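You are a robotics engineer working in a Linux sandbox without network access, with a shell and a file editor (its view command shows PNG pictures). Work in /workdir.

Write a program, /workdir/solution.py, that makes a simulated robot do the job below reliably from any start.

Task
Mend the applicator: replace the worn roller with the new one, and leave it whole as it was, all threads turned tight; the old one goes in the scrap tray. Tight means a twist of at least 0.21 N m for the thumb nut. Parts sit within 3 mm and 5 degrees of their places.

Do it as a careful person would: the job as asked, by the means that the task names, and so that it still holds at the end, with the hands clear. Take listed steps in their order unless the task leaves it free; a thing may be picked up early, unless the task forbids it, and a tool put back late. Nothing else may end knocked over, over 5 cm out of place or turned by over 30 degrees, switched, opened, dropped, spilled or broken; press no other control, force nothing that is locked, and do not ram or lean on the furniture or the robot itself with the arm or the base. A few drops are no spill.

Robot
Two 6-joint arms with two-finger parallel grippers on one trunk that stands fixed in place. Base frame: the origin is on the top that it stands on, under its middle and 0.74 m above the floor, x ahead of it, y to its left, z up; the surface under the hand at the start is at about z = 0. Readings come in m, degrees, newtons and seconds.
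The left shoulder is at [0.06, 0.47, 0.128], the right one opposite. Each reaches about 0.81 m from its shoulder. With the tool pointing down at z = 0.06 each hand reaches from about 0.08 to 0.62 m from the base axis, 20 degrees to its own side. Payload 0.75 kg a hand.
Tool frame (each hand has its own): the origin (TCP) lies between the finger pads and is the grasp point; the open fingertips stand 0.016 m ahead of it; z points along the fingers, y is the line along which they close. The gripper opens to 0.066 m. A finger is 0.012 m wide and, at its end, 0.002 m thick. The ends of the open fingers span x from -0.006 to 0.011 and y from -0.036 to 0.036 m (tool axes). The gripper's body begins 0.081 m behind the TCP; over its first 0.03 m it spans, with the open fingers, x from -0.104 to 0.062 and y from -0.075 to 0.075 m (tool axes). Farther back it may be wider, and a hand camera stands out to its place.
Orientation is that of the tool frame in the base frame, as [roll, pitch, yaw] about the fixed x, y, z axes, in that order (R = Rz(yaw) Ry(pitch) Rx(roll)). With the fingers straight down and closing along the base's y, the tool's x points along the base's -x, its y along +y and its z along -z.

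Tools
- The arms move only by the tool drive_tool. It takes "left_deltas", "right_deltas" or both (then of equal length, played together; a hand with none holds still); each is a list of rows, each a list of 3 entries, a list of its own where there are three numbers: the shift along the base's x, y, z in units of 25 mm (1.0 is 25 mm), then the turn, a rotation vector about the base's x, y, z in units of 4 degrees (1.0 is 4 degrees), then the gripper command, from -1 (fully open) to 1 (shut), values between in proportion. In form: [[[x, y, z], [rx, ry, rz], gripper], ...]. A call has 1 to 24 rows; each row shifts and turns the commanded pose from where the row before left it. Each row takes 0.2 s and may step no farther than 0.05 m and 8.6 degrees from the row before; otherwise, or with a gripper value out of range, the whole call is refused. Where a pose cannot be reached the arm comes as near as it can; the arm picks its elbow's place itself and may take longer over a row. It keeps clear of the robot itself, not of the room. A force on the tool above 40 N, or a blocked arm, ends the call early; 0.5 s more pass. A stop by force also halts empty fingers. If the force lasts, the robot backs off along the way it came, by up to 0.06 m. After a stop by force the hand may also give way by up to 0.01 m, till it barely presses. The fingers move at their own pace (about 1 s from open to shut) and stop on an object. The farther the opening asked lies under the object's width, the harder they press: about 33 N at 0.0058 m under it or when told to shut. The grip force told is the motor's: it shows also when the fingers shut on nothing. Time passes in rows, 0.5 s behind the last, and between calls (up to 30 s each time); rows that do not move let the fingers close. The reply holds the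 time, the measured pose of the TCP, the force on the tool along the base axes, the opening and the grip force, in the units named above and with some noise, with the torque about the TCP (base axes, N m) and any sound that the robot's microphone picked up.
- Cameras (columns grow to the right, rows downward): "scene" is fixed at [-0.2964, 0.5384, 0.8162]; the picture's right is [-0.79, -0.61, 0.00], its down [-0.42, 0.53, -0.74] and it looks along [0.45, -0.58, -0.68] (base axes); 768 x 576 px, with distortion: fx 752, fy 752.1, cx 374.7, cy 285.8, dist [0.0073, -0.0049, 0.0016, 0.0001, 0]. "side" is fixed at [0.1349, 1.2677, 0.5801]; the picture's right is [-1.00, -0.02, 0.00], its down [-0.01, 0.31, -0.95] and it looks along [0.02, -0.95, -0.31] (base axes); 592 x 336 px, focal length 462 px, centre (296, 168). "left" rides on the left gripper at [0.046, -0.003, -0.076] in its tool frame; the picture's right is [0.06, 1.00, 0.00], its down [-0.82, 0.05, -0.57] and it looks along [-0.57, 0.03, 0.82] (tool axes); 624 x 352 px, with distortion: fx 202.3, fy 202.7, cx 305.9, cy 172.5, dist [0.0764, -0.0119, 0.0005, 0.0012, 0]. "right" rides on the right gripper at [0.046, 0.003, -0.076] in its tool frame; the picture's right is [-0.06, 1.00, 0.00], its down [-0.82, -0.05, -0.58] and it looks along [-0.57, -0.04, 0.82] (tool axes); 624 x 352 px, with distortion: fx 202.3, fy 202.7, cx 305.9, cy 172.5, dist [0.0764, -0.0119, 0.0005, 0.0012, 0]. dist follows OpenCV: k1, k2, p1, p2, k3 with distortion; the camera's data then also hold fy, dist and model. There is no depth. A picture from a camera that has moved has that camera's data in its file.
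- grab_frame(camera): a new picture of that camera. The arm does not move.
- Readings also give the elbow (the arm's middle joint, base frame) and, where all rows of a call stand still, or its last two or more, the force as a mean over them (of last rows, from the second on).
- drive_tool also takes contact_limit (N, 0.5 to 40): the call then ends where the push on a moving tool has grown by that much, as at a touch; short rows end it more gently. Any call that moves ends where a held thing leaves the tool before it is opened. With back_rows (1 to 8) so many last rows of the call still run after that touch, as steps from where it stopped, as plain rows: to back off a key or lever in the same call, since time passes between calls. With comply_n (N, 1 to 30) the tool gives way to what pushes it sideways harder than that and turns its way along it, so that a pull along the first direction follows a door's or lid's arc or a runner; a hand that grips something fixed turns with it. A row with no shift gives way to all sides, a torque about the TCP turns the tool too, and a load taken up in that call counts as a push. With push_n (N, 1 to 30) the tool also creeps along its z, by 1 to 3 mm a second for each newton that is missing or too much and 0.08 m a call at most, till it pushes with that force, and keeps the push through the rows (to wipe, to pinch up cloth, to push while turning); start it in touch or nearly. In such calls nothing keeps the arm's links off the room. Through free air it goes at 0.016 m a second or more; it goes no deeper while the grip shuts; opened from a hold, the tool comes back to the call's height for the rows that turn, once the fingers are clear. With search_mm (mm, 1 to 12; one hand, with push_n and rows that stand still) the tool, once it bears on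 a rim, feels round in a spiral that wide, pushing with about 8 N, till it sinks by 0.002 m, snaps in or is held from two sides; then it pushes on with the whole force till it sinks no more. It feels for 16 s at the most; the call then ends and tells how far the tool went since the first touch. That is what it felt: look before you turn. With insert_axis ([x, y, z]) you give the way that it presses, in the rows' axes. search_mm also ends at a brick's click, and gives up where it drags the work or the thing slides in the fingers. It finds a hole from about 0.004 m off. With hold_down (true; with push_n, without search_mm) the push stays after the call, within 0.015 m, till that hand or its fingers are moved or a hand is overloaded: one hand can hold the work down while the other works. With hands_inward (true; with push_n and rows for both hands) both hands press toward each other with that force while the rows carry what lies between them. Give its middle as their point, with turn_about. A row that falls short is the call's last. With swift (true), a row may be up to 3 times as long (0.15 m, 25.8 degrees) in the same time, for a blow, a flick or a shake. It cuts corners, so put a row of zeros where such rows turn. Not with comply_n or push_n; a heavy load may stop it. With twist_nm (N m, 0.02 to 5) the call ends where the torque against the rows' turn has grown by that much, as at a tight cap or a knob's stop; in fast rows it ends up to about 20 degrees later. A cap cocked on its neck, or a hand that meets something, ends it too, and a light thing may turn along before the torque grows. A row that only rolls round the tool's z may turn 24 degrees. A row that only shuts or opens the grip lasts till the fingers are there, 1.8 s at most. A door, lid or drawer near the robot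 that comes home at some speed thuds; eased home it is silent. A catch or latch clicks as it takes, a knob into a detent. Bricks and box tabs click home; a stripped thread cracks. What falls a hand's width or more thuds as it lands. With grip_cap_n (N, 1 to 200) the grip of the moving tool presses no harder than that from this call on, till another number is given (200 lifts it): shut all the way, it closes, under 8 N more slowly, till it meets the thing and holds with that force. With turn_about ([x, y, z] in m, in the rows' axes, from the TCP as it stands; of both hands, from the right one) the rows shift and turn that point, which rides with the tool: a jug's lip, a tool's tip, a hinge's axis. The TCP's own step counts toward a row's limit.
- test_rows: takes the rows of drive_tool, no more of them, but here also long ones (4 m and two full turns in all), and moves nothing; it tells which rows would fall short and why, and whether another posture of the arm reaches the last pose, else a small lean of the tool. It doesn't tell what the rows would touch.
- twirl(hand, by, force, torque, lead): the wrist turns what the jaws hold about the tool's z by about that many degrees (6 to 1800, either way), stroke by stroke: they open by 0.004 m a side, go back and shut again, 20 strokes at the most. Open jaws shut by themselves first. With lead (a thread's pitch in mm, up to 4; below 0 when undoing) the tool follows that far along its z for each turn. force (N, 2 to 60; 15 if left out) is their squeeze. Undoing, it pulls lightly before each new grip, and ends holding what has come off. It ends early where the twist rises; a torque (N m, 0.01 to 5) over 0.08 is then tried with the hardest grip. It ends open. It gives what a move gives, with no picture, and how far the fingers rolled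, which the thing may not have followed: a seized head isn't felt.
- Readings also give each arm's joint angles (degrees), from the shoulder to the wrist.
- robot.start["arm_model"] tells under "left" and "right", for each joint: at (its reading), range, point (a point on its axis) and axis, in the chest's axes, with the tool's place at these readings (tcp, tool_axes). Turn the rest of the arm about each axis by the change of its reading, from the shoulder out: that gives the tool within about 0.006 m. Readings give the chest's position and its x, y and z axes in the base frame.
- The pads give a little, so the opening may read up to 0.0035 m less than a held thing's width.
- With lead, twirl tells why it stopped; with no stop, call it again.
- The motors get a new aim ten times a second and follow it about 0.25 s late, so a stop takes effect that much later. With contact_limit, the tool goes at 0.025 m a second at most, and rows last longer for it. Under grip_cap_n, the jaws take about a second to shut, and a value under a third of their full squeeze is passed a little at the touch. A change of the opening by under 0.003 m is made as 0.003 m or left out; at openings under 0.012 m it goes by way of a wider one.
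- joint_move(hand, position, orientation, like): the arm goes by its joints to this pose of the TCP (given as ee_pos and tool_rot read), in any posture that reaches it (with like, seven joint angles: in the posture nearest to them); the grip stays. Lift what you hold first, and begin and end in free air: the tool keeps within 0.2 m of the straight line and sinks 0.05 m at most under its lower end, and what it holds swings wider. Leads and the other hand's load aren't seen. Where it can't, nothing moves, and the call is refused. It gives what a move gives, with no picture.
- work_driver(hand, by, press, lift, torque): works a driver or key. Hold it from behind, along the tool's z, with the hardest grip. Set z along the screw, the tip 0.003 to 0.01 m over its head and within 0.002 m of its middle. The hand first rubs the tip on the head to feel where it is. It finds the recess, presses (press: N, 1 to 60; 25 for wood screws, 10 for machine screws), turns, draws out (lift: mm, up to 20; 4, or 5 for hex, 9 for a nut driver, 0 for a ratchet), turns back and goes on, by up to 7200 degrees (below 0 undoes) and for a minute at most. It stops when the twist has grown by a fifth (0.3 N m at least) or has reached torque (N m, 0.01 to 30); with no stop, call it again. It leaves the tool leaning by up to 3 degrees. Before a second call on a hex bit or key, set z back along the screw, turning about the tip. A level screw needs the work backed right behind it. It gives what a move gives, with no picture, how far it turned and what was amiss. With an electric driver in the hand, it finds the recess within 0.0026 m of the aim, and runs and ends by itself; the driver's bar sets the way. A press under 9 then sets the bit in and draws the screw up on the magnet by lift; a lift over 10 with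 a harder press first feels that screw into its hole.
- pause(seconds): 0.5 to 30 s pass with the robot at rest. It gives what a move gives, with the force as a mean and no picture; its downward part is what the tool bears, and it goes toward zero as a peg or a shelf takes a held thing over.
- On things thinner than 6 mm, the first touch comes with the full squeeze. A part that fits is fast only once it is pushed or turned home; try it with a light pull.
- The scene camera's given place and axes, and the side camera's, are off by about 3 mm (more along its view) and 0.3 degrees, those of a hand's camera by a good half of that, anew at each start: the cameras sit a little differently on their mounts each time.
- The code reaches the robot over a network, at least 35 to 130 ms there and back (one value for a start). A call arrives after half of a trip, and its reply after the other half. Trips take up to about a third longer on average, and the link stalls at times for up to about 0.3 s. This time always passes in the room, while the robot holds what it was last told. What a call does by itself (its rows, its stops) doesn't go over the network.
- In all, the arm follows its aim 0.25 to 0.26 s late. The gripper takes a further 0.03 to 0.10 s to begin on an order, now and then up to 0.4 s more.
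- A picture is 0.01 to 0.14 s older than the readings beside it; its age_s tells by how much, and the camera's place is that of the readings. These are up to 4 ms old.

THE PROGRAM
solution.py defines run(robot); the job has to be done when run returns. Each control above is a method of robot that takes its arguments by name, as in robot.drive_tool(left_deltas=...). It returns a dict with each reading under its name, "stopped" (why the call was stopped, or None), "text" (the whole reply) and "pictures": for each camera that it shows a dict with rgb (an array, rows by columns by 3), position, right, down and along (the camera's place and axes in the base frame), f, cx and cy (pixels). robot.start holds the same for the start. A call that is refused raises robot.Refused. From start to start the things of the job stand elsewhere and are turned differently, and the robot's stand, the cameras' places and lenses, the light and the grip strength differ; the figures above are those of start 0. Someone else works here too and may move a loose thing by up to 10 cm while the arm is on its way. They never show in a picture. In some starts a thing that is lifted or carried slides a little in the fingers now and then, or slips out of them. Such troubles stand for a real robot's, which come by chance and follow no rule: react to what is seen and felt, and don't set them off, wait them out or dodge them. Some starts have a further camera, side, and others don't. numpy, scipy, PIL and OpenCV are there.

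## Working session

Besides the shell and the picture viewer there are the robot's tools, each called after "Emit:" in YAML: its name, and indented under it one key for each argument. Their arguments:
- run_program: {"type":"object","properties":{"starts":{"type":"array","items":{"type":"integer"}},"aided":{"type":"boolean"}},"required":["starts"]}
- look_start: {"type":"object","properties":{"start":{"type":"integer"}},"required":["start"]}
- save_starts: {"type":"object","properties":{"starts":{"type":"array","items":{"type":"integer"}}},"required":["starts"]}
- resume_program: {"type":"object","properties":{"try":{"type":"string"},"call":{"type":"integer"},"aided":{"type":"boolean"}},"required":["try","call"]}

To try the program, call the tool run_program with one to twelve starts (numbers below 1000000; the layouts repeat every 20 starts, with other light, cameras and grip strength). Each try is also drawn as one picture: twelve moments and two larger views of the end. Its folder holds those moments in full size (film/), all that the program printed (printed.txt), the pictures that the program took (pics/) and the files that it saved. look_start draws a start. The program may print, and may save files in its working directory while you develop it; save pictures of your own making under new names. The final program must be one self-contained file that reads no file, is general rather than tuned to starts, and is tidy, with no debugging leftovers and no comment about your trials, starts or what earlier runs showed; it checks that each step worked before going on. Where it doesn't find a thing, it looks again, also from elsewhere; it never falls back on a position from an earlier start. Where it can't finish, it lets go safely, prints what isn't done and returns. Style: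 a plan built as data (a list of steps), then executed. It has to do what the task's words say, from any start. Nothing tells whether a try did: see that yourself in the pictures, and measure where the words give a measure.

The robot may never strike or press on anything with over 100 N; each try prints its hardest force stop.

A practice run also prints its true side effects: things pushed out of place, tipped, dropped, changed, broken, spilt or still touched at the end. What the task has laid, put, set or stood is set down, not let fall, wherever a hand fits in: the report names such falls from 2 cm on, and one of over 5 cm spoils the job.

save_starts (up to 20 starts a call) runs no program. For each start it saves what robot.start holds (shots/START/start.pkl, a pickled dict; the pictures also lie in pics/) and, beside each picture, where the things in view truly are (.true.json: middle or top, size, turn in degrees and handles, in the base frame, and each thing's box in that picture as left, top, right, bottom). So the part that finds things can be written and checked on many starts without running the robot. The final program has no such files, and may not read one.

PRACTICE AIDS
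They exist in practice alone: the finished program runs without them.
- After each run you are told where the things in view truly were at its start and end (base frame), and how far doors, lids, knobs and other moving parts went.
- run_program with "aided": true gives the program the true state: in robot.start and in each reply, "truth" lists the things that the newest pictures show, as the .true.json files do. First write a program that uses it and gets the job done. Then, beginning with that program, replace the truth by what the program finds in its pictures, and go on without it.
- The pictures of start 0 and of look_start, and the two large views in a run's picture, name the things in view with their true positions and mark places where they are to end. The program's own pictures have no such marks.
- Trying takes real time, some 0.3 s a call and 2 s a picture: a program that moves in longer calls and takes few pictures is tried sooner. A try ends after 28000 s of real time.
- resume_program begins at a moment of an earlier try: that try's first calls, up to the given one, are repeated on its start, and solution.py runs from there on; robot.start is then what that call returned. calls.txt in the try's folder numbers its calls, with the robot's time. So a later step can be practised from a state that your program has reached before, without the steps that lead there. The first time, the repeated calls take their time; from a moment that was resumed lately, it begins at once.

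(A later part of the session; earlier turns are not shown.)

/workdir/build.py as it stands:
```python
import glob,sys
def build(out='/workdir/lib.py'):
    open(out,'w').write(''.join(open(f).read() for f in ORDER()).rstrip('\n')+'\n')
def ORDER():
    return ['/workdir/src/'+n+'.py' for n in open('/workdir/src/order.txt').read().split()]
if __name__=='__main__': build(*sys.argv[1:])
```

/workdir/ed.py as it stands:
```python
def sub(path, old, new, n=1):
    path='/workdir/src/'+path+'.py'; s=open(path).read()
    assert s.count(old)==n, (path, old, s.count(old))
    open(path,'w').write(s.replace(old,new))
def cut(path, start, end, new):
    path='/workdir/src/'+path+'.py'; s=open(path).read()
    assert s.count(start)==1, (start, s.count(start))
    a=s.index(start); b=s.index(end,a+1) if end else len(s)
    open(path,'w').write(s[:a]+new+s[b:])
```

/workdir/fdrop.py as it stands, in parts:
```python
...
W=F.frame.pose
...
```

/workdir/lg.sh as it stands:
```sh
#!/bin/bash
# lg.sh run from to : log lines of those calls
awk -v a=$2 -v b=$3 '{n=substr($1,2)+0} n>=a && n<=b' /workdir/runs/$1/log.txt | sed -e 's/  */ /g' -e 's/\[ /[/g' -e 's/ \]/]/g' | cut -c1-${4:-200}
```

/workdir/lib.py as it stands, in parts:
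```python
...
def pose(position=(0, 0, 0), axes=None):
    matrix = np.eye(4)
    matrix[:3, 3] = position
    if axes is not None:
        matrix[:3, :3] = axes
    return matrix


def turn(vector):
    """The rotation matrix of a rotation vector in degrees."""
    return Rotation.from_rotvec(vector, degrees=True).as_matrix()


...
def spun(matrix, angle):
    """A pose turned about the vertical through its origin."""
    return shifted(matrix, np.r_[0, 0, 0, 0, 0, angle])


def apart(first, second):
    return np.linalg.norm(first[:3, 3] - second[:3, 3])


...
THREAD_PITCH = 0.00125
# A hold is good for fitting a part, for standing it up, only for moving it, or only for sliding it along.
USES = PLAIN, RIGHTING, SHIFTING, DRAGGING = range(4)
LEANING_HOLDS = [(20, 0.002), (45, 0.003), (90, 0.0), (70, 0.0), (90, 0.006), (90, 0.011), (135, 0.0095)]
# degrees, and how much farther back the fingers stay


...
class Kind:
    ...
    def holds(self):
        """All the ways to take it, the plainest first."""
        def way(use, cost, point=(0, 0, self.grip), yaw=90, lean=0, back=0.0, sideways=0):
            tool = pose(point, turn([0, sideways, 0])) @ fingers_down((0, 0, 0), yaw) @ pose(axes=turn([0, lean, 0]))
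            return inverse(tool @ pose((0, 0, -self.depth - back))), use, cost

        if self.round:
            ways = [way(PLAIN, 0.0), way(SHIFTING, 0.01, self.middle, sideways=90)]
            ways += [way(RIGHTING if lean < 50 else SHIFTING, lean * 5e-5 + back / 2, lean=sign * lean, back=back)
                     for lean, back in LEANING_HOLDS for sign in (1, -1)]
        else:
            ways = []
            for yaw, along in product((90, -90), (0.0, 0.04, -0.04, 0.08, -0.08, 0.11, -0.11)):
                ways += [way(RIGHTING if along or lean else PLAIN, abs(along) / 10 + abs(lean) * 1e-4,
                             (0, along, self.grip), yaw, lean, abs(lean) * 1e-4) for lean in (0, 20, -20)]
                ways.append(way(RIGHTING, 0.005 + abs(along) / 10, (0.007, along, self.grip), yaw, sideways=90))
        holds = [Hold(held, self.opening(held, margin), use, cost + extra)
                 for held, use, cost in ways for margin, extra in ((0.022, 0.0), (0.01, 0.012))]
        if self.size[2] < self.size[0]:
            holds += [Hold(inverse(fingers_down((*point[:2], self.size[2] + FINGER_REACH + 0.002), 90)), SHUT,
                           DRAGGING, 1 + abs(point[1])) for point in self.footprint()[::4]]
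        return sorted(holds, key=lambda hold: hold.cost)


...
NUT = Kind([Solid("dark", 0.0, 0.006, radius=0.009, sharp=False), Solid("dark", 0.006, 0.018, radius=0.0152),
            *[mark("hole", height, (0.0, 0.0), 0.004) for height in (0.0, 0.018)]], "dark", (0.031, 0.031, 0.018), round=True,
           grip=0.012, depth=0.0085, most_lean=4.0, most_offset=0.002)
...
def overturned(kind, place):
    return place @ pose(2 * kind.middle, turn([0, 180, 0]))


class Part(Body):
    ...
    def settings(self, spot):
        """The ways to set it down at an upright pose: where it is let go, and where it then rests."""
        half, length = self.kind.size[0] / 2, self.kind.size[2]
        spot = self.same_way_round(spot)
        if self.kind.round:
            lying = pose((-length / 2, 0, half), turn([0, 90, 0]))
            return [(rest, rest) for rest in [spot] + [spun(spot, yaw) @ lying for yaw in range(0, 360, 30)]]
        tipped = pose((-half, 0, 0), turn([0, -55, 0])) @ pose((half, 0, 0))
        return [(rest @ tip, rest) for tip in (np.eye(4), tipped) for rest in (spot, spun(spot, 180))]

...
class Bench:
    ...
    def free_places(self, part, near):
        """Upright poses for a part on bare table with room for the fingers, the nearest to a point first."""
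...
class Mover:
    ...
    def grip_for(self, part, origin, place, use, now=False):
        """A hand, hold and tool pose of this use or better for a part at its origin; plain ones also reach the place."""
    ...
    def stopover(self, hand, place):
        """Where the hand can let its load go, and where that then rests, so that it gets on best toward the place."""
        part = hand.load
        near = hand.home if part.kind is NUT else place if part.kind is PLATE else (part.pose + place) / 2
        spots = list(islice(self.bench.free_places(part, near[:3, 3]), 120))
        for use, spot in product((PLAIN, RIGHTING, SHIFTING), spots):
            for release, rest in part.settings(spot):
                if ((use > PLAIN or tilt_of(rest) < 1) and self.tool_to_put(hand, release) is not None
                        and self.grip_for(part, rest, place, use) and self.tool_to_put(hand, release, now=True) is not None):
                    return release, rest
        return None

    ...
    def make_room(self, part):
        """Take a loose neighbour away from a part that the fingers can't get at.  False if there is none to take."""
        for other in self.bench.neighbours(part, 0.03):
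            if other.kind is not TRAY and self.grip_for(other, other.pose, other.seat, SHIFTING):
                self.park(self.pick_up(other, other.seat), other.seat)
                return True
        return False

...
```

```bash
cd /workdir && ./lg.sh 021_start72 430 530 200 | grep -v "sight\|travel" | head -60
```

```text
[430 551] align 4 miss [0.8 -0.2 -1.1 -0.2 0.7 -0.5]
[431 552] creep True 1 miss [0.8 -0.2 -0.8 -0.2 0.7 -0.5] r tool [289.5 -370. 24.3] yaw 8 lean 22.8 q6 -7 lag [4.1 0.6 0.6] w 0.0528 F [-2.8 -1.2 0.8] T 0.0
[432 553] take first nut foot [10.6 0. 12.2] axis [-53.9 -0.] r tool [289.5 -370.5 23.3] yaw 8 lean 23.1 q6 -7 lag [4.1 1.1 1.6] w 0.0294 F [-2.7 0.3 2.1] T -0.07
[434 554] creep True 2 miss [0.2 0.1 0.9 0.2 -0.9 -0.] r tool [289.4 -370.5 30.1] yaw 7 lean 23.8 q6 -6 lag [5.4 1.8 6.9] w 0.0294 F [0.4 -0.7 -3.7] T -0.04
[434 554] stopover ([300.4, -427.8, 15.5], 120, 90) cpu 0.5
[436 560] load True 36 1.00 ag 0.91 foot [10.4 0. 12.7] axis [-54.3 0.] d [-0.2 0. 0.6 0. 1. -0.] | true [301 -414 90] d [-1.1 -1.6 0.5] tilt 90.8/92 yaw 44.0
[436 560] bare True [300.4 -427.8 15.5] 120
[440 564] creep True 3 miss [-0.2 -0.3 0. -0. -0.2 0.2] r tool [293.9 -415.4 29.2] yaw 119 lean 18.7 q6 -71 lag [0.8 -0.8 -1.1] w 0.0294 F [0.5 -0.5 2.] T -0.08
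[445 568] creep False 5 miss [-1.9 -0.7 -15.8 -0.3 0.7 -0.2] r tool [295.3 -415.1 20.] yaw 120 lean 18.9 q6 -69 lag [-3.9 -1.8 -6.8] w 0.0275 F [-0.7 0.5 17.7] T -0.08
[449 568] confirm first nut True 66 0.92 ag 0.98 at [301.8 -427.6 16.4] d [-0.5 -0.5 0.9 1.3 0.8 -0.6] | true [303 -413 14] d [-0.7 -2.3 2.6] tilt 88.5/90 yaw 30.0
[450 568] reach_for first nut r use 1 cost 0.0038 open 0.053 lean 43 askew 0 tilt 88
[453 581] confirm first nut False 49 0.56 ag 0.48 at [301.8 -427.6 16.4] d [0. 0. 0. 0. 0. 0.] | true [303 -413 14] d [-0.7 -2.3 2.6] tilt 88.5/90 yaw 30.0
[453 581] T: x: the first nut is not where it was
[453 581] recover
[457 585] creep True 4 miss [0.1 -0.9 -0.7 0.3 0. -0.2] r tool [291.1 -410.5 109.4] yaw -61 lean 43.4 q6 128 lag [3.3 2.4 4.6] w 0.0535 F [0.7 1.6 -2.5] T 0.03
[459 589] hunt first nut 0.94 loose [300.9 -426.7 16.4] | true [303 -413 14] d [-1.9 -1.5 2.6] tilt 89.1/90 yaw 30.0
[461 592] hunt first nut 0.96 loose [300.4 -427.5 16.8] | true [303 -413 14] d [-2.3 -2.3 3.1] tilt 87.8/90 yaw 30.0
[462 592] reach_for first nut r use 1 cost 0.0038 open 0.053 lean 43 askew 0 tilt 88
[465 600] confirm first nut False 50 0.57 ag 0.50 at [300.4 -427.5 16.8] d [0. 0. 0. 0. 0. 0.] | true [303 -413 14] d [-2.3 -2.3 3.1] tilt 87.8/90 yaw 30.0
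[465 600] T: x: the first nut is not where it was
[465 600] recover
[469 603] creep True 4 miss [-0.2 -0.1 -0.2 0.5 -0.3 -0.3] r tool [288.7 -410.2 109.] yaw -60 lean 42.8 q6 127 lag [3.2 1.9 4.9] w 0.053 F [0.2 0.2 -4.1] T 0.09
[471 608] hunt first nut 0.92 loose [300.5 -426.7 16.8] | true [303 -413 14] d [-2.2 -1.6 3.2] tilt 87.5/90 yaw 30.0
[473 611] hunt first nut 0.96 loose [300.5 -427.5 17.4] | true [303 -413 14] d [-2.2 -2.3 3.7] tilt 87.8/90 yaw 30.0
[474 611] reach_for first nut r use 1 cost 0.0038 open 0.053 lean 43 askew 0 tilt 88
[477 619] confirm first nut False 51 0.59 ag 0.46 at [300.5 -427.5 17.4] d [0. 0. 0. 0. 0. 0.] | true [303 -413 14] d [-2.2 -2.3 3.7] tilt 87.8/90 yaw 30.0
[477 619] T: x: the first nut is not where it was
[477 619] recover
[481 623] creep True 4 miss [-0.7 -0.6 0.3 0.3 -0.2 -0.5] r tool [290.7 -408.5 109.] yaw -60 lean 42.9 q6 127 lag [2.5 1. 5.5] w 0.053 F [1. 0.2 -3.5] T 0.07
[483 628] hunt first nut 0.9 loose [300.6 -426.6 17.6] | true [303 -413 14] d [-2.2 -1.4 3.9] tilt 87.7/90 yaw 30.0
[485 630] hunt first nut 0.95 loose [300.4 -427.5 18.] | true [303 -413 14] d [-2.3 -2.3 4.3] tilt 87.7/90 yaw 30.0
[486 630] reach_for first nut r use 1 cost 0.0038 open 0.053 lean 43 askew 0 tilt 88
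[489 638] confirm first nut False 48 0.56 ag 0.54 at [300.4 -427.5 18.] d [0. 0. 0. 0. 0. 0.] | true [303 -413 14] d [-2.3 -2.3 4.3] tilt 87.7/90 yaw 30.0
[489 638] T: x: the first nut is not where it was
[489 638] recover
[493 641] creep True 4 miss [-0.5 -0.4 0. 0.4 -0.3 0.2] r tool [290.8 -408. 111.4] yaw -60 lean 42.8 q6 127 lag [1.8 0.5 5.] w 0.053 F [0.7 0.2 -3.9] T 0.1
[495 646] hunt first nut 0.94 loose [300.6 -426.9 18.3] | true [303 -413 14] d [-2.1 -1.7 4.6] tilt 87.6/90 yaw 30.0
[497 649] hunt first nut 0.96 loose [300.2 -427.6 18.5] | true [303 -413 14] d [-2.5 -2.4 4.9] tilt 87.5/90 yaw 30.0
[498 649] reach_for first nut r use 1 cost 0.0038 open 0.053 lean 43 askew 0 tilt 88
[501 657] confirm first nut False 45 0.52 ag 0.49 at [300.2 -427.6 18.5] d [0. 0. 0. 0. 0. 0.] | true [303 -413 14] d [-2.5 -2.4 4.9] tilt 87.5/90 yaw 30.0
[501 657] T: x: the first nut is not where it was
[501 657] recover
[505 661] creep True 4 miss [-0.4 -1.1 0.2 0.3 -0.1 -0.1] r tool [290.6 -408.2 110.6] yaw -61 lean 42.4 q6 127 lag [1.9 -0.1 4.9] w 0.053 F [-0.3 -0.5 -3.7] T 0.08
[507 666] hunt first nut 0.88 loose [300.4 -426.6 18.5] | true [303 -413 14] d [-2.3 -1.4 5.] tilt 86.6/90 yaw 30.0
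[509 668] hunt first nut 0.93 loose [300.2 -427.6 18.8] | true [303 -413 14] d [-2.6 -2.5 5.3] tilt 87.4/90 yaw 30.0
[510 668] reach_for first nut r use 1 cost 0.0038 open 0.053 lean 42 askew 0 tilt 87
[513 676] confirm first nut True 61 0.73 ag 0.49 at [302. -425.5 15.9] d [1.8 2.1 -3. -3.6 -2.1 -0.6] | true [303 -413 14] d [-0.7 -0.3 1.6] tilt 91.5/90 yaw 30.0
[518 680] creep True 4 miss [-0. -0.7 -0.1 -0.1 -0.1 -0.3] r tool [291.9 -407.2 23.6] yaw -60 lean 46.3 q6 147 lag [-0.6 -2.7 -1.4] w 0.053 F [0.5 1.3 2.1] T -0.09
[519 680] confirm first nut False 45 0.41 ag 0.12 at [302. -425.5 15.9] d [0. 0. 0. 0. 0. 0.] | true [303 -413 14] d [-0.7 -0.3 1.6] tilt 91.5/90 yaw 30.0
[519 680] creep True 0 miss [-0. -0.7 -0.1 -0.1 -0.1 -0.3] r tool [291.9 -407.2 23.6] yaw -60 lean 46.3 q6 147 lag [-0.6 -2.7 -1.4] w 0.053 F [0.5 1.3 2.1] T -0.09
[520 682] take first nut foot [-9.1 -0. 19.1] axis [40.5 0.] r tool [292.1 -408. 22.4] yaw -60 lean 46.5 q6 147 lag [-0.8 -1.9 -0.2] w 0.0275 F [1.1 0.2 2.5] T -0.05
[523 684] creep True 3 miss [0.8 1.2 -0.3 0.6 -0.4 0.] r tool [291.4 -409.1 30.6] yaw -60 lean 46.8 q6 145 lag [3. 2.4 3.9] w 0.0275 F [0.1 -0.8 -3.8] T 0.07
[524 684] stopover ([296.0, -420.0, 0.0], 0, 0) cpu 0.4
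[527 691] load True 54 0.81 ag 0.87 foot [-8.4 -0.1 19.1] axis [40.6 0.] d [0.8 -0.1 0.1 0.1 -0.1 0.] | true [303 -411 84] d [-1.5 -4.3 -0.2] tilt 1.5/1 yaw -83.0
[527 691] bare True [296. -420. 0.] 0
```

```bash
cd /workdir && ./lg.sh 021_start64 364 440 200 | grep -v "sight\|travel" | head -45; echo ......; ./lg.sh 021_start64 513 680 200 | grep -v "sight\|travel\|creep\|bare\|align" | head -60
```

```text
[364 469] !! DROP first nut []
[364 474] T: x: the first nut slipped out of the fingers
[364 474] recover
[369 479] creep True 4 miss [0.4 -0.4 -0.3 0.3 -0.2 0.1] r tool [249.9 -335.1 174.8] yaw -69 lean 2.4 q6 103 lag [2.9 1. 6.4] w 0.016 F [0.5 1.3 -2.4] T 0.0
[371 482] hunt first nut 0.77 loose [199. -389.6 10.4] | true [186 -393 9] d [2.2 3.7 8.5] tilt 37.4/0 yaw -50.0
[374 488] hunt first nut 0.79 loose [196.9 -398.7 20.] | true [186 -393 9] d [2.2 -0.4 2.] tilt 180.0/0 yaw -50.0
[375 488] shut r [207. -406.4 20.8] 143 45 right hand would fall short: row 7, 8 (row 7: the arm would meet the robot's body; short by 0.022 m and 0.0 degrees; another posture of the arm reache
[376 488] shut r [201.8 -410.4 20.8] 113 45 right hand would fall short: row 6, 7 (row 6: the arm would meet the robot's body; short by 0.033 m and 0.0 degrees; no clear posture reaches the last
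[377 488] reach_for first nut r use 2 cost 0.0115 open 0.053 lean 45 askew 0 tilt 180
[380 497] confirm first nut False 33 0.33 ag 0.93 at [196.9 -398.7 20.] d [0. 0. 0. 0. 0. 0.] | true [186 -393 9] d [2.2 -0.4 2.] tilt 180.0/0 yaw -50.0
[380 497] T: x: the first nut is not where it was
[380 497] recover
[384 501] creep True 4 miss [0.1 -0.7 0.1 0.1 -0.1 -0.2] r tool [198.4 -385.2 96.] yaw -97 lean 45.1 q6 156 lag [2.2 1.9 3.8] w 0.0528 F [0.5 0.3 -4.2] T 0.01
[387 506] hunt first nut 0.99 loose [196. -398.3 23.1] | true [186 -393 9] d [1.5 -0.1 5.1] tilt 178.3/0 yaw -50.0
[390 510] hunt first nut 0.97 loose [195.5 -398.4 25.5] | true [186 -393 9] d [1.1 -0.1 7.5] tilt 177.7/0 yaw -50.0
[391 510] reach_for first nut r use 2 cost 0.0115 open 0.053 lean 45 askew 2 tilt 178
[394 518] confirm first nut True 48 0.47 ag 0.96 at [195.8 -394.9 25.1] d [0.3 3.5 -0.4 -2.7 0.7 -0.5] | true [186 -393 9] d [1.4 3. 7.1] tilt 176.7/0 yaw -50.0
[399 523] creep True 4 miss [-1.2 -0.4 -0.3 -0.2 0.1 0.1] r tool [198. -381.7 25.4] yaw -95 lean 47.6 q6 163 lag [-0.6 -1.2 -1.1] w 0.0528 F [-0.2 1.3 2.1] T -0.07
[400 523] confirm first nut False 33 0.33 ag 0.71 at [195.8 -394.9 25.1] d [0. 0. 0. 0. 0. 0.] | true [186 -393 9] d [1.4 3. 7.1] tilt 176.7/0 yaw -50.0
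[405 528] align 5 miss [-0.1 0.8 0.6 -0.1 0.2 0.3]
[406 529] T: x: the right hand missed the first nut
[406 529] recover
[411 533] creep True 4 miss [-0.9 -1.2 -0.5 -0. -0.2 -0.3] r tool [196.4 -381.6 55.1] yaw -95 lean 47.8 q6 161 lag [1.2 1.6 3.] w 0.0388 F [0.4 0.4 -2.7] T 0.0
[414 539] hunt first nut 0.92 loose [194. -403.7 27.1] | true [185 -399 9] d [0.7 0.2 9.1] tilt 176.3/0 yaw -50.0
[417 542] hunt first nut 0.99 loose [195.7 -404.6 20.8] | true [185 -399 9] d [2. -0.3 2.8] tilt 180.0/0 yaw -50.0
[418 542] shut r [189.3 -393.6 21.5] -60 45 right hand would fall short: row 6, 7 (row 6: the arm would meet the robot's body; short by 0.026 m and 0.0 degrees; no clear posture reaches the last
[419 542] shut r [202.1 -415.6 21.5] -60 45 right hand would fall short: row 6, 7 (row 6: the arm would meet the robot's body; short by 0.029 m and 0.0 degrees; no clear posture reaches the last
[419 542] make_room first nut
[419 542] T: x: no hand could get at the first nut
[419 542] recover
[422 547] hunt first nut 0.99 loose [194.9 -404.4 23.2] | true [185 -399 9] d [1.5 -0.2 5.2] tilt 178.0/0 yaw -50.0
[425 551] hunt first nut 0.97 loose [194.1 -404.9 25.6] | true [185 -399 9] d [0.9 -0.4 7.6] tilt 176.7/0 yaw -50.0
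[426 551] reach_for first nut r use 2 cost 0.0115 open 0.053 lean 43 askew 2 tilt 177
[429 560] confirm first nut True 43 0.49 ag 0.83 at [196.6 -401.9 20.5] d [2.4 3. -5.1 -1.2 2.6 -0.] | true [185 -399 9] d [2.9 2.3 2.5] tilt 179.4/0 yaw -50.0
[434 565] creep True 4 miss [-0.6 -1.3 -0.1 -0.2 0.1 0.2] r tool [203. -389.3 21.4] yaw -117 lean 44.6 q6 166 lag [0.2 -1.9 -1.2] w 0.0527 F [1.1 0.7 2.1] T -0.06
[435 565] confirm first nut False 42 0.52 ag 0.61 at [196.6 -401.9 20.5] d [0. 0. 0. 0. 0. 0.] | true [185 -399 9] d [2.9 2.3 2.5] tilt 179.4/0 yaw -50.0
[436 566] align 1 miss [0.1 0.4 0.7 -0.1 0.1 0.1]
[437 568] take first nut foot [-8.5 0. 8.4] axis [40.5 -0.] r tool [202.1 -391.4 20.4] yaw -117 lean 44.9 q6 167 lag [0.6 -0.9 -0.3] w 0.0274 F [2.6 2.6 1.8] T -0.07
[440 570] creep True 3 miss [0.3 0.8 -0.4 0.6 -0.5 -0.] r tool [201.7 -392.2 28.7] yaw -117 lean 45.6 q6 166 lag [2.7 2.3 3.2] w 0.0274 F [-0.1 -0.1 -4.] T 0.02
......
[513 654] !! stopped in row 1 (right hand): the held thing left the tool; the commanded pose is now the measured one []
[513 655] T: x: the first nut slipped out of the fingers
[513 655] recover
[520 663] hunt first nut 0.99 loose [278.6 -368.3 18.8] | true [268 -363 9] d [1.9 0. 0.8] tilt 180.0/180 yaw 19.0
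[522 669] hunt first nut 0.99 loose [277.4 -368.5 18.5] | true [268 -363 9] d [0.7 -0.1 0.5] tilt 179.4/180 yaw 19.0
[523 669] reach_for first nut r use 2 cost 0.0115 open 0.053 lean 46 askew 0 tilt 179
[525 676] confirm first nut True 80 0.90 ag 0.99 at [278.3 -370.2 18.4] d [0.9 -1.7 -0.2 -1.9 0.4 0.] | true [268 -363 9] d [1.5 -2.1 0.4] tilt 178.7/180 yaw 19.0
[531 681] confirm first nut True 72 0.85 ag 0.97 at [278.4 -370.7 18.2] d [0.1 -0.5 -0.1 -1.1 -0.3 0.] | true [268 -363 9] d [1.7 -2.8 0.2] tilt 177.6/180 yaw 19.0
[538 688] take first nut foot [-7.3 0. 7.7] axis [41.4 -0.] r tool [277.7 -381.3 18.7] yaw 93 lean 43.8 q6 -149 lag [0.9 -2.8 -0.9] w 0.0278 F [-1.2 -0.3 2.2] T 0.04
[541 690] stopover ([272.0, -369.0, 15.5], 90, 90) cpu 0.7
[545 701] load True 45 0.96 ag 0.99 foot [-7.6 -0.2 8.1] axis [40.8 -0.1] d [-0.3 -0.2 0.4 0.1 -0.8 -0.] | true [262 -352 91] d [2.1 -0.7 0.1] tilt 91.7/93 yaw -178.0
[555 707] confirm first nut True 53 0.93 ag 0.99 at [270.4 -369.9 13.5] d [-2.2 -0.4 -2. 0.8 0. -0.1] | true [260 -354 14] d [1.7 -1.6 -0.4] tilt 89.2/90 yaw -180.0
[555 707] reach_for first nut r use 2 cost 0.0045 open 0.053 lean 1 askew 0 tilt 89
[557 715] confirm first nut True 65 0.92 ag 0.99 at [271.3 -369. 12.8] d [0.8 0.8 -0.7 -2. -0. 0.5] | true [260 -354 14] d [2.4 -0.8 -1.4] tilt 91.2/90 yaw -180.0
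[563 720] confirm first nut True 83 0.76 ag 0.99 at [271.1 -368.8 13.9] d [-0.2 0.2 1.1 -0.3 -0. 0.1] | true [260 -354 14] d [2.2 -0.5 -0.3] tilt 91.5/90 yaw -180.0
[564 722] take first nut foot [-11.1 0. 6.6] axis [57.3 -0.] r tool [270.9 -357.6 20.2] yaw -89 lean 1.5 q6 117 lag [-1. -0.5 -1.2] w 0.0275 F [0.9 0.3 3.] T 0.0
[567 724] stopover ([279.8, -376.5, 15.5], 150, 90) cpu 0.6
[569 728] load True 57 1.00 ag 0.96 foot [-11.4 -0. 7.2] axis [57.3 0.] d [-0.4 -0. 0.6 0. 0.3 -0.] | true [263 -365 93] d [1.4 -0.7 -0.5] tilt 89.9/89 yaw -120.0
[580 736] confirm first nut True 72 0.97 ag 0.99 at [279. -375.6 14.5] d [-0.8 0.4 -1. -0.8 -1.4 0.1] | true [261 -365 14] d [1.5 -0.9 0.3] tilt 91.6/90 yaw -120.0
[580 736] reach_for first nut r use 2 cost 0.0035 open 0.053 lean 22 askew 0 tilt 92
[582 742] confirm first nut True 69 0.91 ag 0.99 at [279.4 -374.8 14.7] d [0.4 0.8 0.2 -0.1 -0.1 0.1] | true [261 -365 14] d [1.9 -0.1 0.5] tilt 91.7/90 yaw -120.0
[588 747] confirm first nut True 97 0.87 ag 0.99 at [278.5 -374.4 15.8] d [-0.9 0.4 1. -1.1 -1.8 0.7] | true [261 -365 14] d [0.9 0.2 1.2] tilt 93.8/90 yaw -120.0
[591 751] take first nut foot [-12. 0. 11.4] axis [54.5 -0.] r tool [264.9 -367.4 21.9] yaw -30 lean 21.7 q6 98 lag [-2.1 -0.1 -1.2] w 0.0275 F [0.4 -1.1 2.1] T -0.05
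[594 753] stopover ([279.8, -376.5, 15.5], 150, 90) cpu 0.6
[596 755] load True 61 0.94 ag 0.98 foot [-12.2 -0.1 12.1] axis [54.4 0.] d [-0.2 -0.1 0.7 0. 0.3 -0.] | true [262 -368 86] d [0.9 -0.2 -0.7] tilt 90.0/86 yaw -122.0
[607 762] confirm first nut True 71 0.93 ag 0.99 at [280. -375.3 14.7] d [-0.4 0.5 -0.8 -0.9 -1.5 0.8] | true [262 -366 14] d [1.4 0.4 0.4] tilt 91.7/90 yaw -120.0
[607 762] reach_for first nut r use 2 cost 0.0035 open 0.053 lean 22 askew 0 tilt 92
[609 767] confirm first nut True 68 0.89 ag 0.99 at [280. -375.1 14.6] d [-0. 0.2 -0.1 -0. -0.1 -0.1] | true [262 -366 14] d [1.4 0.6 0.3] tilt 91.8/90 yaw -120.0
[615 772] confirm first nut True 98 0.86 ag 0.98 at [279.2 -374.9 15.6] d [-0.8 0.1 0.9 -0.9 -1.6 0.5] | true [262 -366 14] d [0.6 0.7 1.] tilt 93.6/90 yaw -120.0
[617 775] take first nut foot [-12.4 0. 11.8] axis [54.4 -0.] r tool [265. -367.8 21.9] yaw -29 lean 22.0 q6 98 lag [-1.5 -0.7 -1.5] w 0.0275 F [-0.2 2.3 4.6] T -0.06
[620 777] stopover ([279.8, -376.5, 15.5], 150, 90) cpu 0.5
[622 779] load True 63 0.97 ag 0.98 foot [-12.3 -0.1 12.3] axis [54.2 0.] d [0.1 -0.1 0.5 0. 0.5 -0.] | true [261 -367 86] d [1. -0.2 0.2] tilt 89.9/87 yaw -121.0
[633 786] confirm first nut True 71 0.93 ag 0.99 at [279.5 -375.9 14.7] d [-0.5 1.1 -0.8 -0.9 -1.7 0.3] | true [262 -366 14] d [1. -0.2 0.4] tilt 91.9/90 yaw -120.0
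[633 786] reach_for first nut r use 2 cost 0.0035 open 0.053 lean 22 askew 0 tilt 92
[635 791] confirm first nut True 65 0.86 ag 0.99 at [279.7 -375.8 14.4] d [0.2 0.1 -0.3 0. 0. -0.2] | true [262 -366 14] d [1.2 -0. 0.1] tilt 91.9/90 yaw -120.0
[641 796] confirm first nut True 97 0.84 ag 0.97 at [278.7 -375.8 15.6] d [-1. -0. 1.2 -0.7 -1.1 0.1] | true [262 -366 14] d [0.2 -0.1 1.1] tilt 93.2/90 yaw -120.0
[644 799] take first nut foot [-12.1 0. 11.3] axis [54.3 -0.] r tool [265.2 -368.4 21.6] yaw -30 lean 21.9 q6 98 lag [-2. -0.4 -0.9] w 0.0275 F [-0.6 -0.6 3.2] T 0.08
[646 801] stopover ([279.8, -376.5, 15.5], 150, 90) cpu 0.5
[648 803] load True 61 0.94 ag 0.98 foot [-12.4 -0.1 12.] axis [54.3 0.] d [-0.3 -0.1 0.7 0. 0. -0.] | true [261 -368 86] d [1.5 -0. -0.] tilt 90.2/87 yaw -121.0
[659 810] confirm first nut True 74 0.96 ag 0.99 at [280.4 -375.6 14.8] d [-0.2 0.9 -0.8 -1. -1.7 0.2] | true [262 -366 14] d [1.8 0.1 0.4] tilt 92.0/90 yaw -120.0
[659 810] T: x: the first nut can't be brought to its place
[659 810] recover
[664 817] reach_for first nut r use 1 cost 0.0038 open 0.053 lean 47 askew 0 tilt 92
[666 821] confirm first nut True 62 0.82 ag 0.99 at [279.6 -374.8 14.9] d [-0.8 0.9 0.1 -0. 0.1 1.1] | true [262 -366 14] d [1. 0.8 0.6] tilt 91.9/90 yaw -120.0
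[673 827] confirm first nut True 73 0.68 ag 0.92 at [281.2 -376.4 13.3] d [1.6 -1.6 -1.6 0.4 0.7 0.2] | true [262 -366 14] d [2.6 -0.9 -0.9] tilt 91.2/90 yaw -120.0
[674 828] take first nut foot [-8.9 0. 18.7] axis [39.6 -0.] r tool [263.8 -367. 19.4] yaw -29 lean 47.5 q6 143 lag [-1.3 -0.5 -1.4] w 0.0275 F [-0.2 0.1 2.8] T -0.09
[677 830] stopover ([272.0, -372.0, 0.0], 0, 0) cpu 0.4
```

```bash
cd /workdir && cat > e3.py <<'E'
from ed import *
sub('b2_model','''# A hold is good for fitting a part, for standing it up, only for moving it, or only for sliding it along.
USES = PLAIN, RIGHTING, SHIFTING, DRAGGING = range(4)
LEANING_HOLDS = [(20, 0.002), (45, 0.003), (90, 0.0), (70, 0.0), (90, 0.006), (90, 0.011), (135, 0.0095)]
# degrees, and how much farther back the fingers stay
''','''# A hold is good for fitting a part, for standing it up, for turning it part way, for lifting it out or for sliding it.
USES = PLAIN, RIGHTING, SHIFTING, LIFTING, DRAGGING = range(5)
# How far the tool leans from a round part's axis (degrees), and how much farther back the fingers then stay.
LEANING_HOLDS = [(20, 0.002), (45, 0.003), (90, 0.0), (70, 0.0), (90, 0.006), (90, 0.011), (135, 0.0095)]
''')
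sub('b2_model','''                     for lean, back in LEANING_HOLDS for sign in (1, -1)]
''','''                     for lean, back in LEANING_HOLDS for sign in (1, -1)]
            ways += [way(LIFTING, 0.1, lean=180, back=0.004)] * (self.size[2] < self.size[0])
''')
sub('e_bench','''            return [(rest, rest) for rest in [spot] + [spun(spot, yaw) @ lying for yaw in range(0, 360, 30)]]
''','''            rests = [spot] + [spun(spot, yaw) @ lying for yaw in range(0, 360, 30)]
            return [(rest, rest) for rest in rests + [overturned(NUT, spot)] * (self.kind is NUT)]
''')
sub('f_moves','''self.grip_for(other, other.pose, other.seat, SHIFTING)''','''self.grip_for(other, other.pose, other.seat, LIFTING)''')
sub('f_moves','''        spots = list(islice(self.bench.free_places(part, near[:3, 3]), 120))
''','''        spots = [spot for spot in islice(self.bench.free_places(part, near[:3, 3]), 120) if apart(spot, part.pose) > 0.03]
''')
E
PYTHONPATH=. python3 e3.py && python3 build.py; cat fdrop.py | head -60
```

```text
"""dev only: recovery logic on the fake robot"""
import sys, os, time, builtins, traceback, numpy as np, dev, fake, lib, drop
from lib import *
n=int(sys.argv[1]); d=f'/tmp/f{n}'; os.system(f'rm -rf {d}; mkdir {d}'); os.chdir(d)
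F=fake.Fake(n); dev.run(F,last=4,save=False); job=dev.JOB; P=job.bench.parts; dev.LOUD[0]=False
idx={'side plate':0,'first nut':1,'second nut':2,'worn roller':3,'new roller':5}
job.attempt(Step('pre',Job.lay_aside,('worn roller',)))
W=F.frame.pose
def lie(k,x,y,yaw,z=0): return upright((x,y,z),yaw)@pose((-k.size[2]/2,0,k.size[0]/2),turn([0,90,0]))
cases={'a':('new roller',lie(ROLLER,.05,-.15,40)),'b':('new roller',W@lie(ROLLER,-.07,0,90)),'c':('side plate',W@upright((-.066,0,0),0)),
 'd':('side plate',upright((.06,-.2,0),10)@pose((0,0,.02),turn([0,90,0]))),'e':('first nut',lie(NUT,.24,-.4,70)),'f':('first nut',pose((.24,-.4,.018),turn([180,0,0]))),
 'g':('new roller',W@lie(ROLLER,.06,.07,20,.0167)),'h':('first nut',W@upright((.04,-.1,.0167))),'i':('new roller',lie(ROLLER,.3,.33,0))}
for c in sys.argv[2]:
    name,T=cases[c]; F.parts[idx[name]].pose=T; F.parts[idx[name]].turns=None
    P[name].state=LOST; P[name].fell=True; P[name].pose=upright(T[:3,3]*(1,1,0)+(.02,.02,.1),yaw_of(P[name].pose)); n0=dev.R.n; t0=F.t; c0=time.process_time(); dev.TROUBLES.clear()
    dev.say('=== drop',c,name)
    try: ok=job.attempt(Step('x',drop.errand,(name,)))
    except Exception: traceback.print_exc(); break
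    builtins.print(c,name,ok,n0,dev.R.n,f't {F.t-t0:.0f} cpu {time.process_time()-c0:.0f}',[t.split(': ')[-1] for t in dev.TROUBLES],flush=True)
```

```bash
cd /workdir && python3 - <<'E'
s=open('fdrop.py').read()
s=s.replace("'i':(","'j':('first nut',W@pose((.047,.056,.0167+.018),turn([180,0,0]))),'k':('first nut',pose((.175,-.41,.018),turn([180,0,0]))),'l':('second nut',W@pose((.04,-.1,.0167+.018),turn([180,0,0]))),'i':(")
open('fdrop.py','w').write(s)
E
(timeout 560 python3 fdrop.py 8 jkl > /tmp/o8.txt 2>&1 &) ; timeout 560 python3 fdrop.py 4 fjea > /tmp/o4.txt 2>&1; sleep 5; cat /tmp/o8.txt /tmp/o4.txt; grep -h "reach_for\|stopover" /tmp/f8/log.txt | tail -22 | cut -c1-150
```

```text
[180 248] DONE cpu 58
j first nut True 211 321 t 112 cpu 58 []
k first nut True 321 412 t 98 cpu 39 []
l second nut True 412 522 t 118 cpu 54 []
[184 254] DONE cpu 59
f first nut True 217 306 t 94 cpu 40 []
j first nut True 306 417 t 115 cpu 55 []
e first nut True 417 479 t 70 cpu 31 []
a new roller True 479 550 t 80 cpu 35 []
[215 281]  reach_for first nut r use 3 cost 0.1 open 0.053 lean 0 askew 0 tilt 180
[226 290]  stopover ([284.0, -372.0, 18.0], 0, 180) cpu 3.6
[240 303]  reach_for first nut r use 2 cost 0.0115 open 0.053 lean 45 askew 0 tilt 180
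[253 318]  stopover ([272.0, -369.0, 15.5], 90, 90) cpu 0.4
[268 332]  reach_for first nut r use 1 cost 0.0038 open 0.053 lean 45 askew 0 tilt 90
[281 344]  stopover ([284.0, -384.0, 0.0], 0, 0) cpu 0.4
[295 358]  reach_for first nut r use 0 cost 0.0 open 0.053 lean 0 askew 0 tilt 0
[308 376]  stopover ([284.0, -372.0, 0.0], 0, 0) cpu 0.3
[328 393]  reach_for first nut r use 2 cost 0.0115 open 0.053 lean 45 askew 0 tilt 180
[341 407]  stopover ([272.0, -369.0, 15.5], 90, 90) cpu 0.5
[358 429]  reach_for first nut r use 1 cost 0.0038 open 0.053 lean 45 askew 0 tilt 90
[371 441]  stopover ([284.0, -384.0, 0.0], 0, 0) cpu 0.4
[385 455]  reach_for first nut r use 0 cost 0.0 open 0.053 lean 0 askew 0 tilt 0
[399 474]  stopover ([284.0, -372.0, 0.0], 0, 0) cpu 0.4
[416 490]  reach_for second nut r use 3 cost 0.1 open 0.053 lean 0 askew 0 tilt 180
[427 500]  stopover ([296.0, -444.0, 18.0], 0, 180) cpu 4.1
[441 513]  reach_for second nut r use 2 cost 0.0115 open 0.053 lean 45 askew 0 tilt 180
[453 523]  stopover ([272.0, -465.0, 15.5], 90, 90) cpu 1.2
[469 543]  reach_for second nut r use 1 cost 0.0038 open 0.053 lean 46 askew 0 tilt 91
[482 555]  stopover ([296.0, -444.0, 0.0], 0, 0) cpu 0.4
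[496 569]  reach_for second nut r use 0 cost 0.0 open 0.053 lean 0 askew 0 tilt 0
[509 590]  stopover ([296.0, -444.0, 0.0], 0, 0) cpu 0.3
```

```bash
cd /workdir && for d in runs/0{14,15,16,17,19,20,21}_*; do grep -H -A1 "held thing left" $d/log.txt 2>/dev/null | grep -v "^--" | sed -e 's/runs\///; s/\/log.txt//' | cut -c1-130; done | grep "T:\|T x" | head -50; for d in runs/018_*; do echo $d $(cat $d/printed.txt | cut -c1-150); done
```

```text
014_start22-[185 276] T: pre: the worn roller slipped out of the fingers
014_start22-[246 374] T: x: the new roller slipped out of the fingers
014_start26-[147 235] T: lift the side plate off and lay it aside: the side plate slipped out of the fingers
017_start41-[234 336] T: x: the new roller slipped out of the fingers
017_start41-[693 949] T: x: the worn roller slipped out of the fingers
017_start46-[502 768] T: x: the side plate slipped out of the fingers
017_start47-[470 629] T: x: the second nut slipped out of the fingers
017_start50-[192 278] T: pre: the worn roller slipped out of the fingers
017_start50-[349 526] T: x: the new roller slipped out of the fingers
017_start50-[402 602] T: x: the new roller slipped out of the fingers
019_start109-[267 367] T: put the side plate back: the side plate slipped out of the fingers
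019_start109-[528 724] T: screw the second thumb nut on tight: the second nut slipped out of the fingers
020_start104-[193 293] T: lift the side plate off and lay it aside: the side plate slipped out of the fingers
021_start60-[73 116] T: unscrew the first thumb nut and lay it aside: the first nut slipped out of the fingers
021_start60-[710 1013] T: x: the side plate slipped out of the fingers
021_start61-[298 404] T: x: the side plate slipped out of the fingers
021_start64-[513 655] T: x: the first nut slipped out of the fingers
021_start64-[865 1078] T: x: the new roller slipped out of the fingers
021_start67-[638 833] T: x: the side plate slipped out of the fingers
021_start67-[760 993] T: x: the side plate slipped out of the fingers
021_start70-[605 784] T: x: the side plate slipped out of the fingers
021_start70-[629 814] T: x: the side plate slipped out of the fingers
021_start75-[358 461] T: x: the new roller slipped out of the fingers
021_start75-[527 680] T: x: the side plate slipped out of the fingers
runs/018_start100 Trouble in the step to slide the new roller onto the free pin: the new roller slipped out of the fingers The applicator is mended, and the worn roller is in the scrap tray.
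runs/018_start101 The applicator is mended, and the worn roller is in the scrap tray.
runs/018_start102 The applicator is mended, and the worn roller is in the scrap tray.
runs/018_start103 Trouble in the step to slide the new roller onto the free pin: the new roller is not where it was Trouble in the step to screw the second thumb nut on tight: the second nut has shifted in the fingers Trouble in the step to screw the second thumb nut on tight: the second nut has shifted in the fingers The applicator is mended, and the worn roller is in the scrap tray.
runs/018_start104 Trouble in the step to put the worn roller in the scrap tray: the worn roller slipped out of the fingers Trouble in the step to slide the new roller onto the free pin: the new roller slipped out of the fingers Trouble in the step to slide the new roller onto the free pin: the new roller slipped out of the fingers Trouble in the step to slide the new roller onto the free pin: the new roller is not where it was Trouble in the step to slide the new roller onto the free pin: the new roller slipped out of the fingers Trouble in the step to put the side plate back: the side plate slipped out of the fingers The applicator is mended, and the worn roller is in the scrap tray.
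runs/018_start105 The applicator is mended, and the worn roller is in the scrap tray.
runs/018_start106 Trouble in the step to screw the first thumb nut on tight: the right hand was stopped in row 1 (right hand): the force on the tool passed its limit at The applicator is mended, and the worn roller is in the scrap tray.
runs/018_start107 Trouble in the step to put the worn roller in the scrap tray: the worn roller is stuck Trouble in the step to screw the second thumb nut on tight: the second nut is not where it was Trouble in the step to screw the second thumb nut on tight: the second nut is not where it was The applicator is mended, and the worn roller is in the scrap tray.
runs/018_start108 The applicator is mended, and the worn roller is in the scrap tray.
runs/018_start109 Trouble in the step to screw the first thumb nut on tight: the first nut has shifted in the fingers Trouble in the step to screw the second thumb nut on tight: the second nut has shifted in the fingers Trouble in the step to screw the second thumb nut on tight: the second nut has shifted in the fingers The applicator is mended, and the worn roller is in the scrap tray.
runs/018_start110 Trouble in the step to put the worn roller in the scrap tray: the right hand can't reach its goal Trouble in the step to screw the second thumb nut on tight: the second nut has shifted in the fingers The applicator is mended, and the worn roller is in the scrap tray.
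runs/018_start111 Trouble in the step to lift the side plate off and lay it aside: the side plate slipped out of the fingers Trouble in the step to slide the new roller onto the free pin: the new roller slipped out of the fingers The applicator is mended, and the worn roller is in the scrap tray.
```

```bash
cd /workdir && cat solution.py && cp -r src src_v8
```

```text
import sys; sys.path.insert(0,'/workdir')
import drop
def run(robot): drop.run(robot)
```

Emit:
run_program:
  starts: [61,68,80,83]
  aided: true

```text
start 61: the program ran to its end; ended at 1265 s after 909 calls; force stops 0; side effects: none; picture: runs/022_start61/film.png
truly, at the start (base frame, m): side plate middle [0.18, -0.15, 0.083], turned -90.0 degrees; roller middle [0.18, -0.09, 0.047], turned -90.0 degrees; brass guide middle [0.18, -0.15, 0.047], turned -90.0 degrees; roller middle [0.069, -0.233, 0.028], turned 70.0 degrees; thumb nut middle [0.18, -0.035, 0.097], turned -90.0 degrees; thumb nut middle [0.18, -0.265, 0.097], turned -90.0 degrees; worn roller middle [0.18, -0.21, 0.047], turned -90.0 degrees; scrap tray top [0.24, 0.128, 0.004], turned 109.0 degrees; taped stock carton middle [0.53, 0.36, 0.05], turned -92.0 degrees; leaflet middle [0.482, -0.044, 0.133], turned -96.0 degrees
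truly, at the end (base frame, m): 
[204 282] DONE cpu 21
ok side plate 238-330 t117 cpu18 tr1
ok new roller 330-451 t162 cpu24 tr1
ok new roller 451-571 t160 cpu24 tr1
ok side plate 571-634 t85 cpu15 tr1
ok new roller 634-754 t154 cpu26 tr1
ok worn roller 754-897 t271 cpu92 tr1

start 68: the program ran to its end; ended at 1163 s after 825 calls; force stops 0; side effects: wj roller worn was dropped, not set down; picture: runs/022_start68/film.png
truly, at the start (base frame, m): side plate middle [0.18, -0.15, 0.083], turned -90.0 degrees; roller middle [0.18, -0.09, 0.047], turned -90.0 degrees; brass guide middle [0.18, -0.15, 0.047], turned -90.0 degrees; roller middle [0.096, 0.014, 0.028], turned 87.0 degrees; thumb nut middle [0.18, -0.035, 0.097], turned -90.0 degrees; thumb nut middle [0.18, -0.265, 0.097], turned -90.0 degrees; worn roller middle [0.18, -0.21, 0.047], turned -90.0 degrees; scrap tray top [0.2, 0.215, 0.004], turned -90.0 degrees; leaflet middle [0.49, -0.171, 0.133], turned -84.0 degrees; scrap tray middle [0.2, 0.215, 0.018], turned -90.0 degrees
truly, at the end (base frame, m): 
[191 281] DONE cpu 17
ok side plate 223-338 t159 cpu20 tr1
ok new roller 338-475 t196 cpu32 tr1
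ok worn roller 475-575 t157 cpu31 tr1
ok worn roller 575-668 t122 cpu21 tr1
ok second nut 668-815 t213 cpu43 tr1

start 80: the program ran to its end; ended at 1172 s after 875 calls; force stops 1, the hardest at 40 N; side effects: none; picture: runs/022_start80/film.png
truly, at the start (base frame, m): side plate middle [0.18, -0.15, 0.083], turned -90.0 degrees; roller middle [0.18, -0.09, 0.047], turned -90.0 degrees; brass guide middle [0.18, -0.15, 0.047], turned -90.0 degrees; roller middle [0.332, 0.112, 0.028], turned 179.0 degrees; thumb nut middle [0.18, -0.035, 0.097], turned -90.0 degrees; thumb nut middle [0.18, -0.265, 0.097], turned -90.0 degrees; worn roller middle [0.18, -0.21, 0.047], turned -90.0 degrees; scrap tray top [0.2, 0.215, 0.004], turned -90.0 degrees; taped stock carton middle [0.53, 0.36, 0.05], turned -92.0 degrees; leaflet middle [0.507, -0.101, 0.133], turned -82.0 degrees; taped stock carton middle [0.53, -0.66, 0.065], turned -88.0 degrees; scrap tray middle [0.2, 0.215, 0.018], turned -90.0 degrees
truly, at the end (base frame, m): side plate middle [0.078, -0.193, 0.005], turned -90.0 degrees; roller middle [0.18, -0.09, 0.047], turned -90.0 degrees; brass guide middle [0.18, -0.15, 0.047], turned -90.0 degrees; roller middle [-0.041, -0.252, 0.028], turned 167.0 degrees; thumb nut middle [0.318, -0.35, 0.009], turned -8.0 degrees; thumb nut middle [0.294, -0.421, 0.009], turned -65.0 degrees; worn roller middle [-0.006, -0.181, 0.028], turned 124.0 degrees; scrap tray top [0.2, 0.215, 0.004], turned -90.0 degrees; scrap tray middle [0.2, 0.215, 0.018], turned -90.0 degrees; taped stock carton middle [0.53, -0.66, 0.065], turned -88.0 degrees; taped stock carton middle [0.545, 0.359, 0.05], turned -88.0 degrees; leaflet middle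 [0.507, -0.101, 0.133], turned -82.0 degrees; white sock roll middle [-0.06, -0.61, 0.031], turned -79.0 degrees
[195 256] DONE cpu 16
ok worn roller 229-297 t106 cpu35 tr1
ok first nut 297-387 t100 cpu17 tr1
ok side plate 387-535 t190 cpu35 tr5
ok new roller 535-768 t340 cpu63 tr5
ok first nut 768-865 t150 cpu49 tr1

start 83: the program ran to its end; ended at 1116 s after 867 calls; force stops 1, the hardest at 40 N; side effects: none; picture: runs/022_start83/film.png
truly, at the start (base frame, m): side plate middle [0.18, -0.15, 0.083], turned -90.0 degrees; roller middle [0.18, -0.09, 0.047], turned -90.0 degrees; brass guide middle [0.18, -0.15, 0.047], turned -90.0 degrees; roller middle [0.072, -0.067, 0.028], turned -106.0 degrees; thumb nut middle [0.18, -0.035, 0.097], turned -90.0 degrees; thumb nut middle [0.18, -0.265, 0.097], turned -90.0 degrees; worn roller middle [0.18, -0.21, 0.047], turned -90.0 degrees; scrap tray top [0.193, 0.175, 0.004], turned 100.0 degrees; scrap tray middle [0.193, 0.175, 0.018], turned 100.0 degrees; leaflet middle [0.542, -0.207, 0.133], turned -86.0 degrees
truly, at the end (base frame, m): 
[202 277] DONE cpu 17
ok new roller 237-390 t180 cpu26 tr1
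ok first nut 390-545 t201 cpu27 tr3
ok side plate 545-659 t162 cpu29 tr3
ok side plate 659-742 t115 cpu21 tr2
ok first nut 742-857 t147 cpu24 tr1
```

```bash
cd /workdir && grep -n "T:\|!!" runs/022_start80/log.txt | cut -c1-170; echo; grep -n "T:\|!!" runs/022_start83/log.txt | cut -c1-170
```

```text
135:[248 301] !! DROP worn roller []
136:[248 306] T: x: the worn roller slipped out of the fingers
197:[312 409] !! DROP first nut []
198:[312 414] T: x: the first nut slipped out of the fingers
268:[396 507] T: x: the side plate was hemmed in
290:[421 537] !! DROP side plate []
291:[421 541] T: x: the side plate slipped out of the fingers
340:[470 602] T: x: the side plate was hemmed in
350:[482 619] T: x: the side plate was hemmed in
366:[500 644] T: x: the side plate was hemmed in
409:[553 704] !! DROP new roller []
410:[553 712] T: x: the new roller slipped out of the fingers
449:[591 778] T: x: the left hand met something on its way to the new roller
476:[615 813] !! stopped in row 1 (left hand): the force on the tool passed its limit at 40 N (the readings are from after the stop); the commanded pose is now the measur
477:[615 814] T: x: the left hand was stopped in row 1 (left hand): the force on the tool passed its limit at 40 N (the readings are from after the stop); the commanded p
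505:[638 849] T: x: the left hand met something on its way to the new roller
533:[662 883] T: x: the left hand met something on its way to the new roller
630:[784 1040] !! DROP first nut []
631:[784 1047] T: x: the first nut slipped out of the fingers

132:[252 327] !! DROP new roller []
133:[252 332] T: x: the new roller slipped out of the fingers
245:[403 507] !! DROP first nut []
246:[403 511] T: x: the first nut slipped out of the fingers
307:[488 617] !! stopped in row 1 (right hand): the force on the tool passed its limit at 40 N (the readings are from after the stop); the commanded pose is now the measu
308:[488 618] T: x: the right hand was stopped in row 1 (right hand): the force on the tool passed its limit at 40 N (the readings are from after the stop); the commanded
331:[507 644] T: x: the first nut is not where it was
374:[560 708] !! DROP side plate []
375:[560 713] T: x: the side plate slipped out of the fingers
409:[588 755] T: x: the right hand can't reach its goal
435:[614 786] !! stopped in row 5 (right hand): the held thing left the tool; the commanded pose is now the measured one []
436:[614 788] T: x: the side plate slipped out of the fingers
489:[672 865] !! DROP side plate []
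490:[672 869] T: x: the side plate slipped out of the fingers
521:[699 908] !! stopped in row 4 (right hand): the held thing left the tool; the commanded pose is now the measured one []
522:[699 910] T: x: the side plate slipped out of the fingers
580:[760 989] !! DROP first nut []
581:[760 995] T: x: the first nut slipped out of the fingers
```

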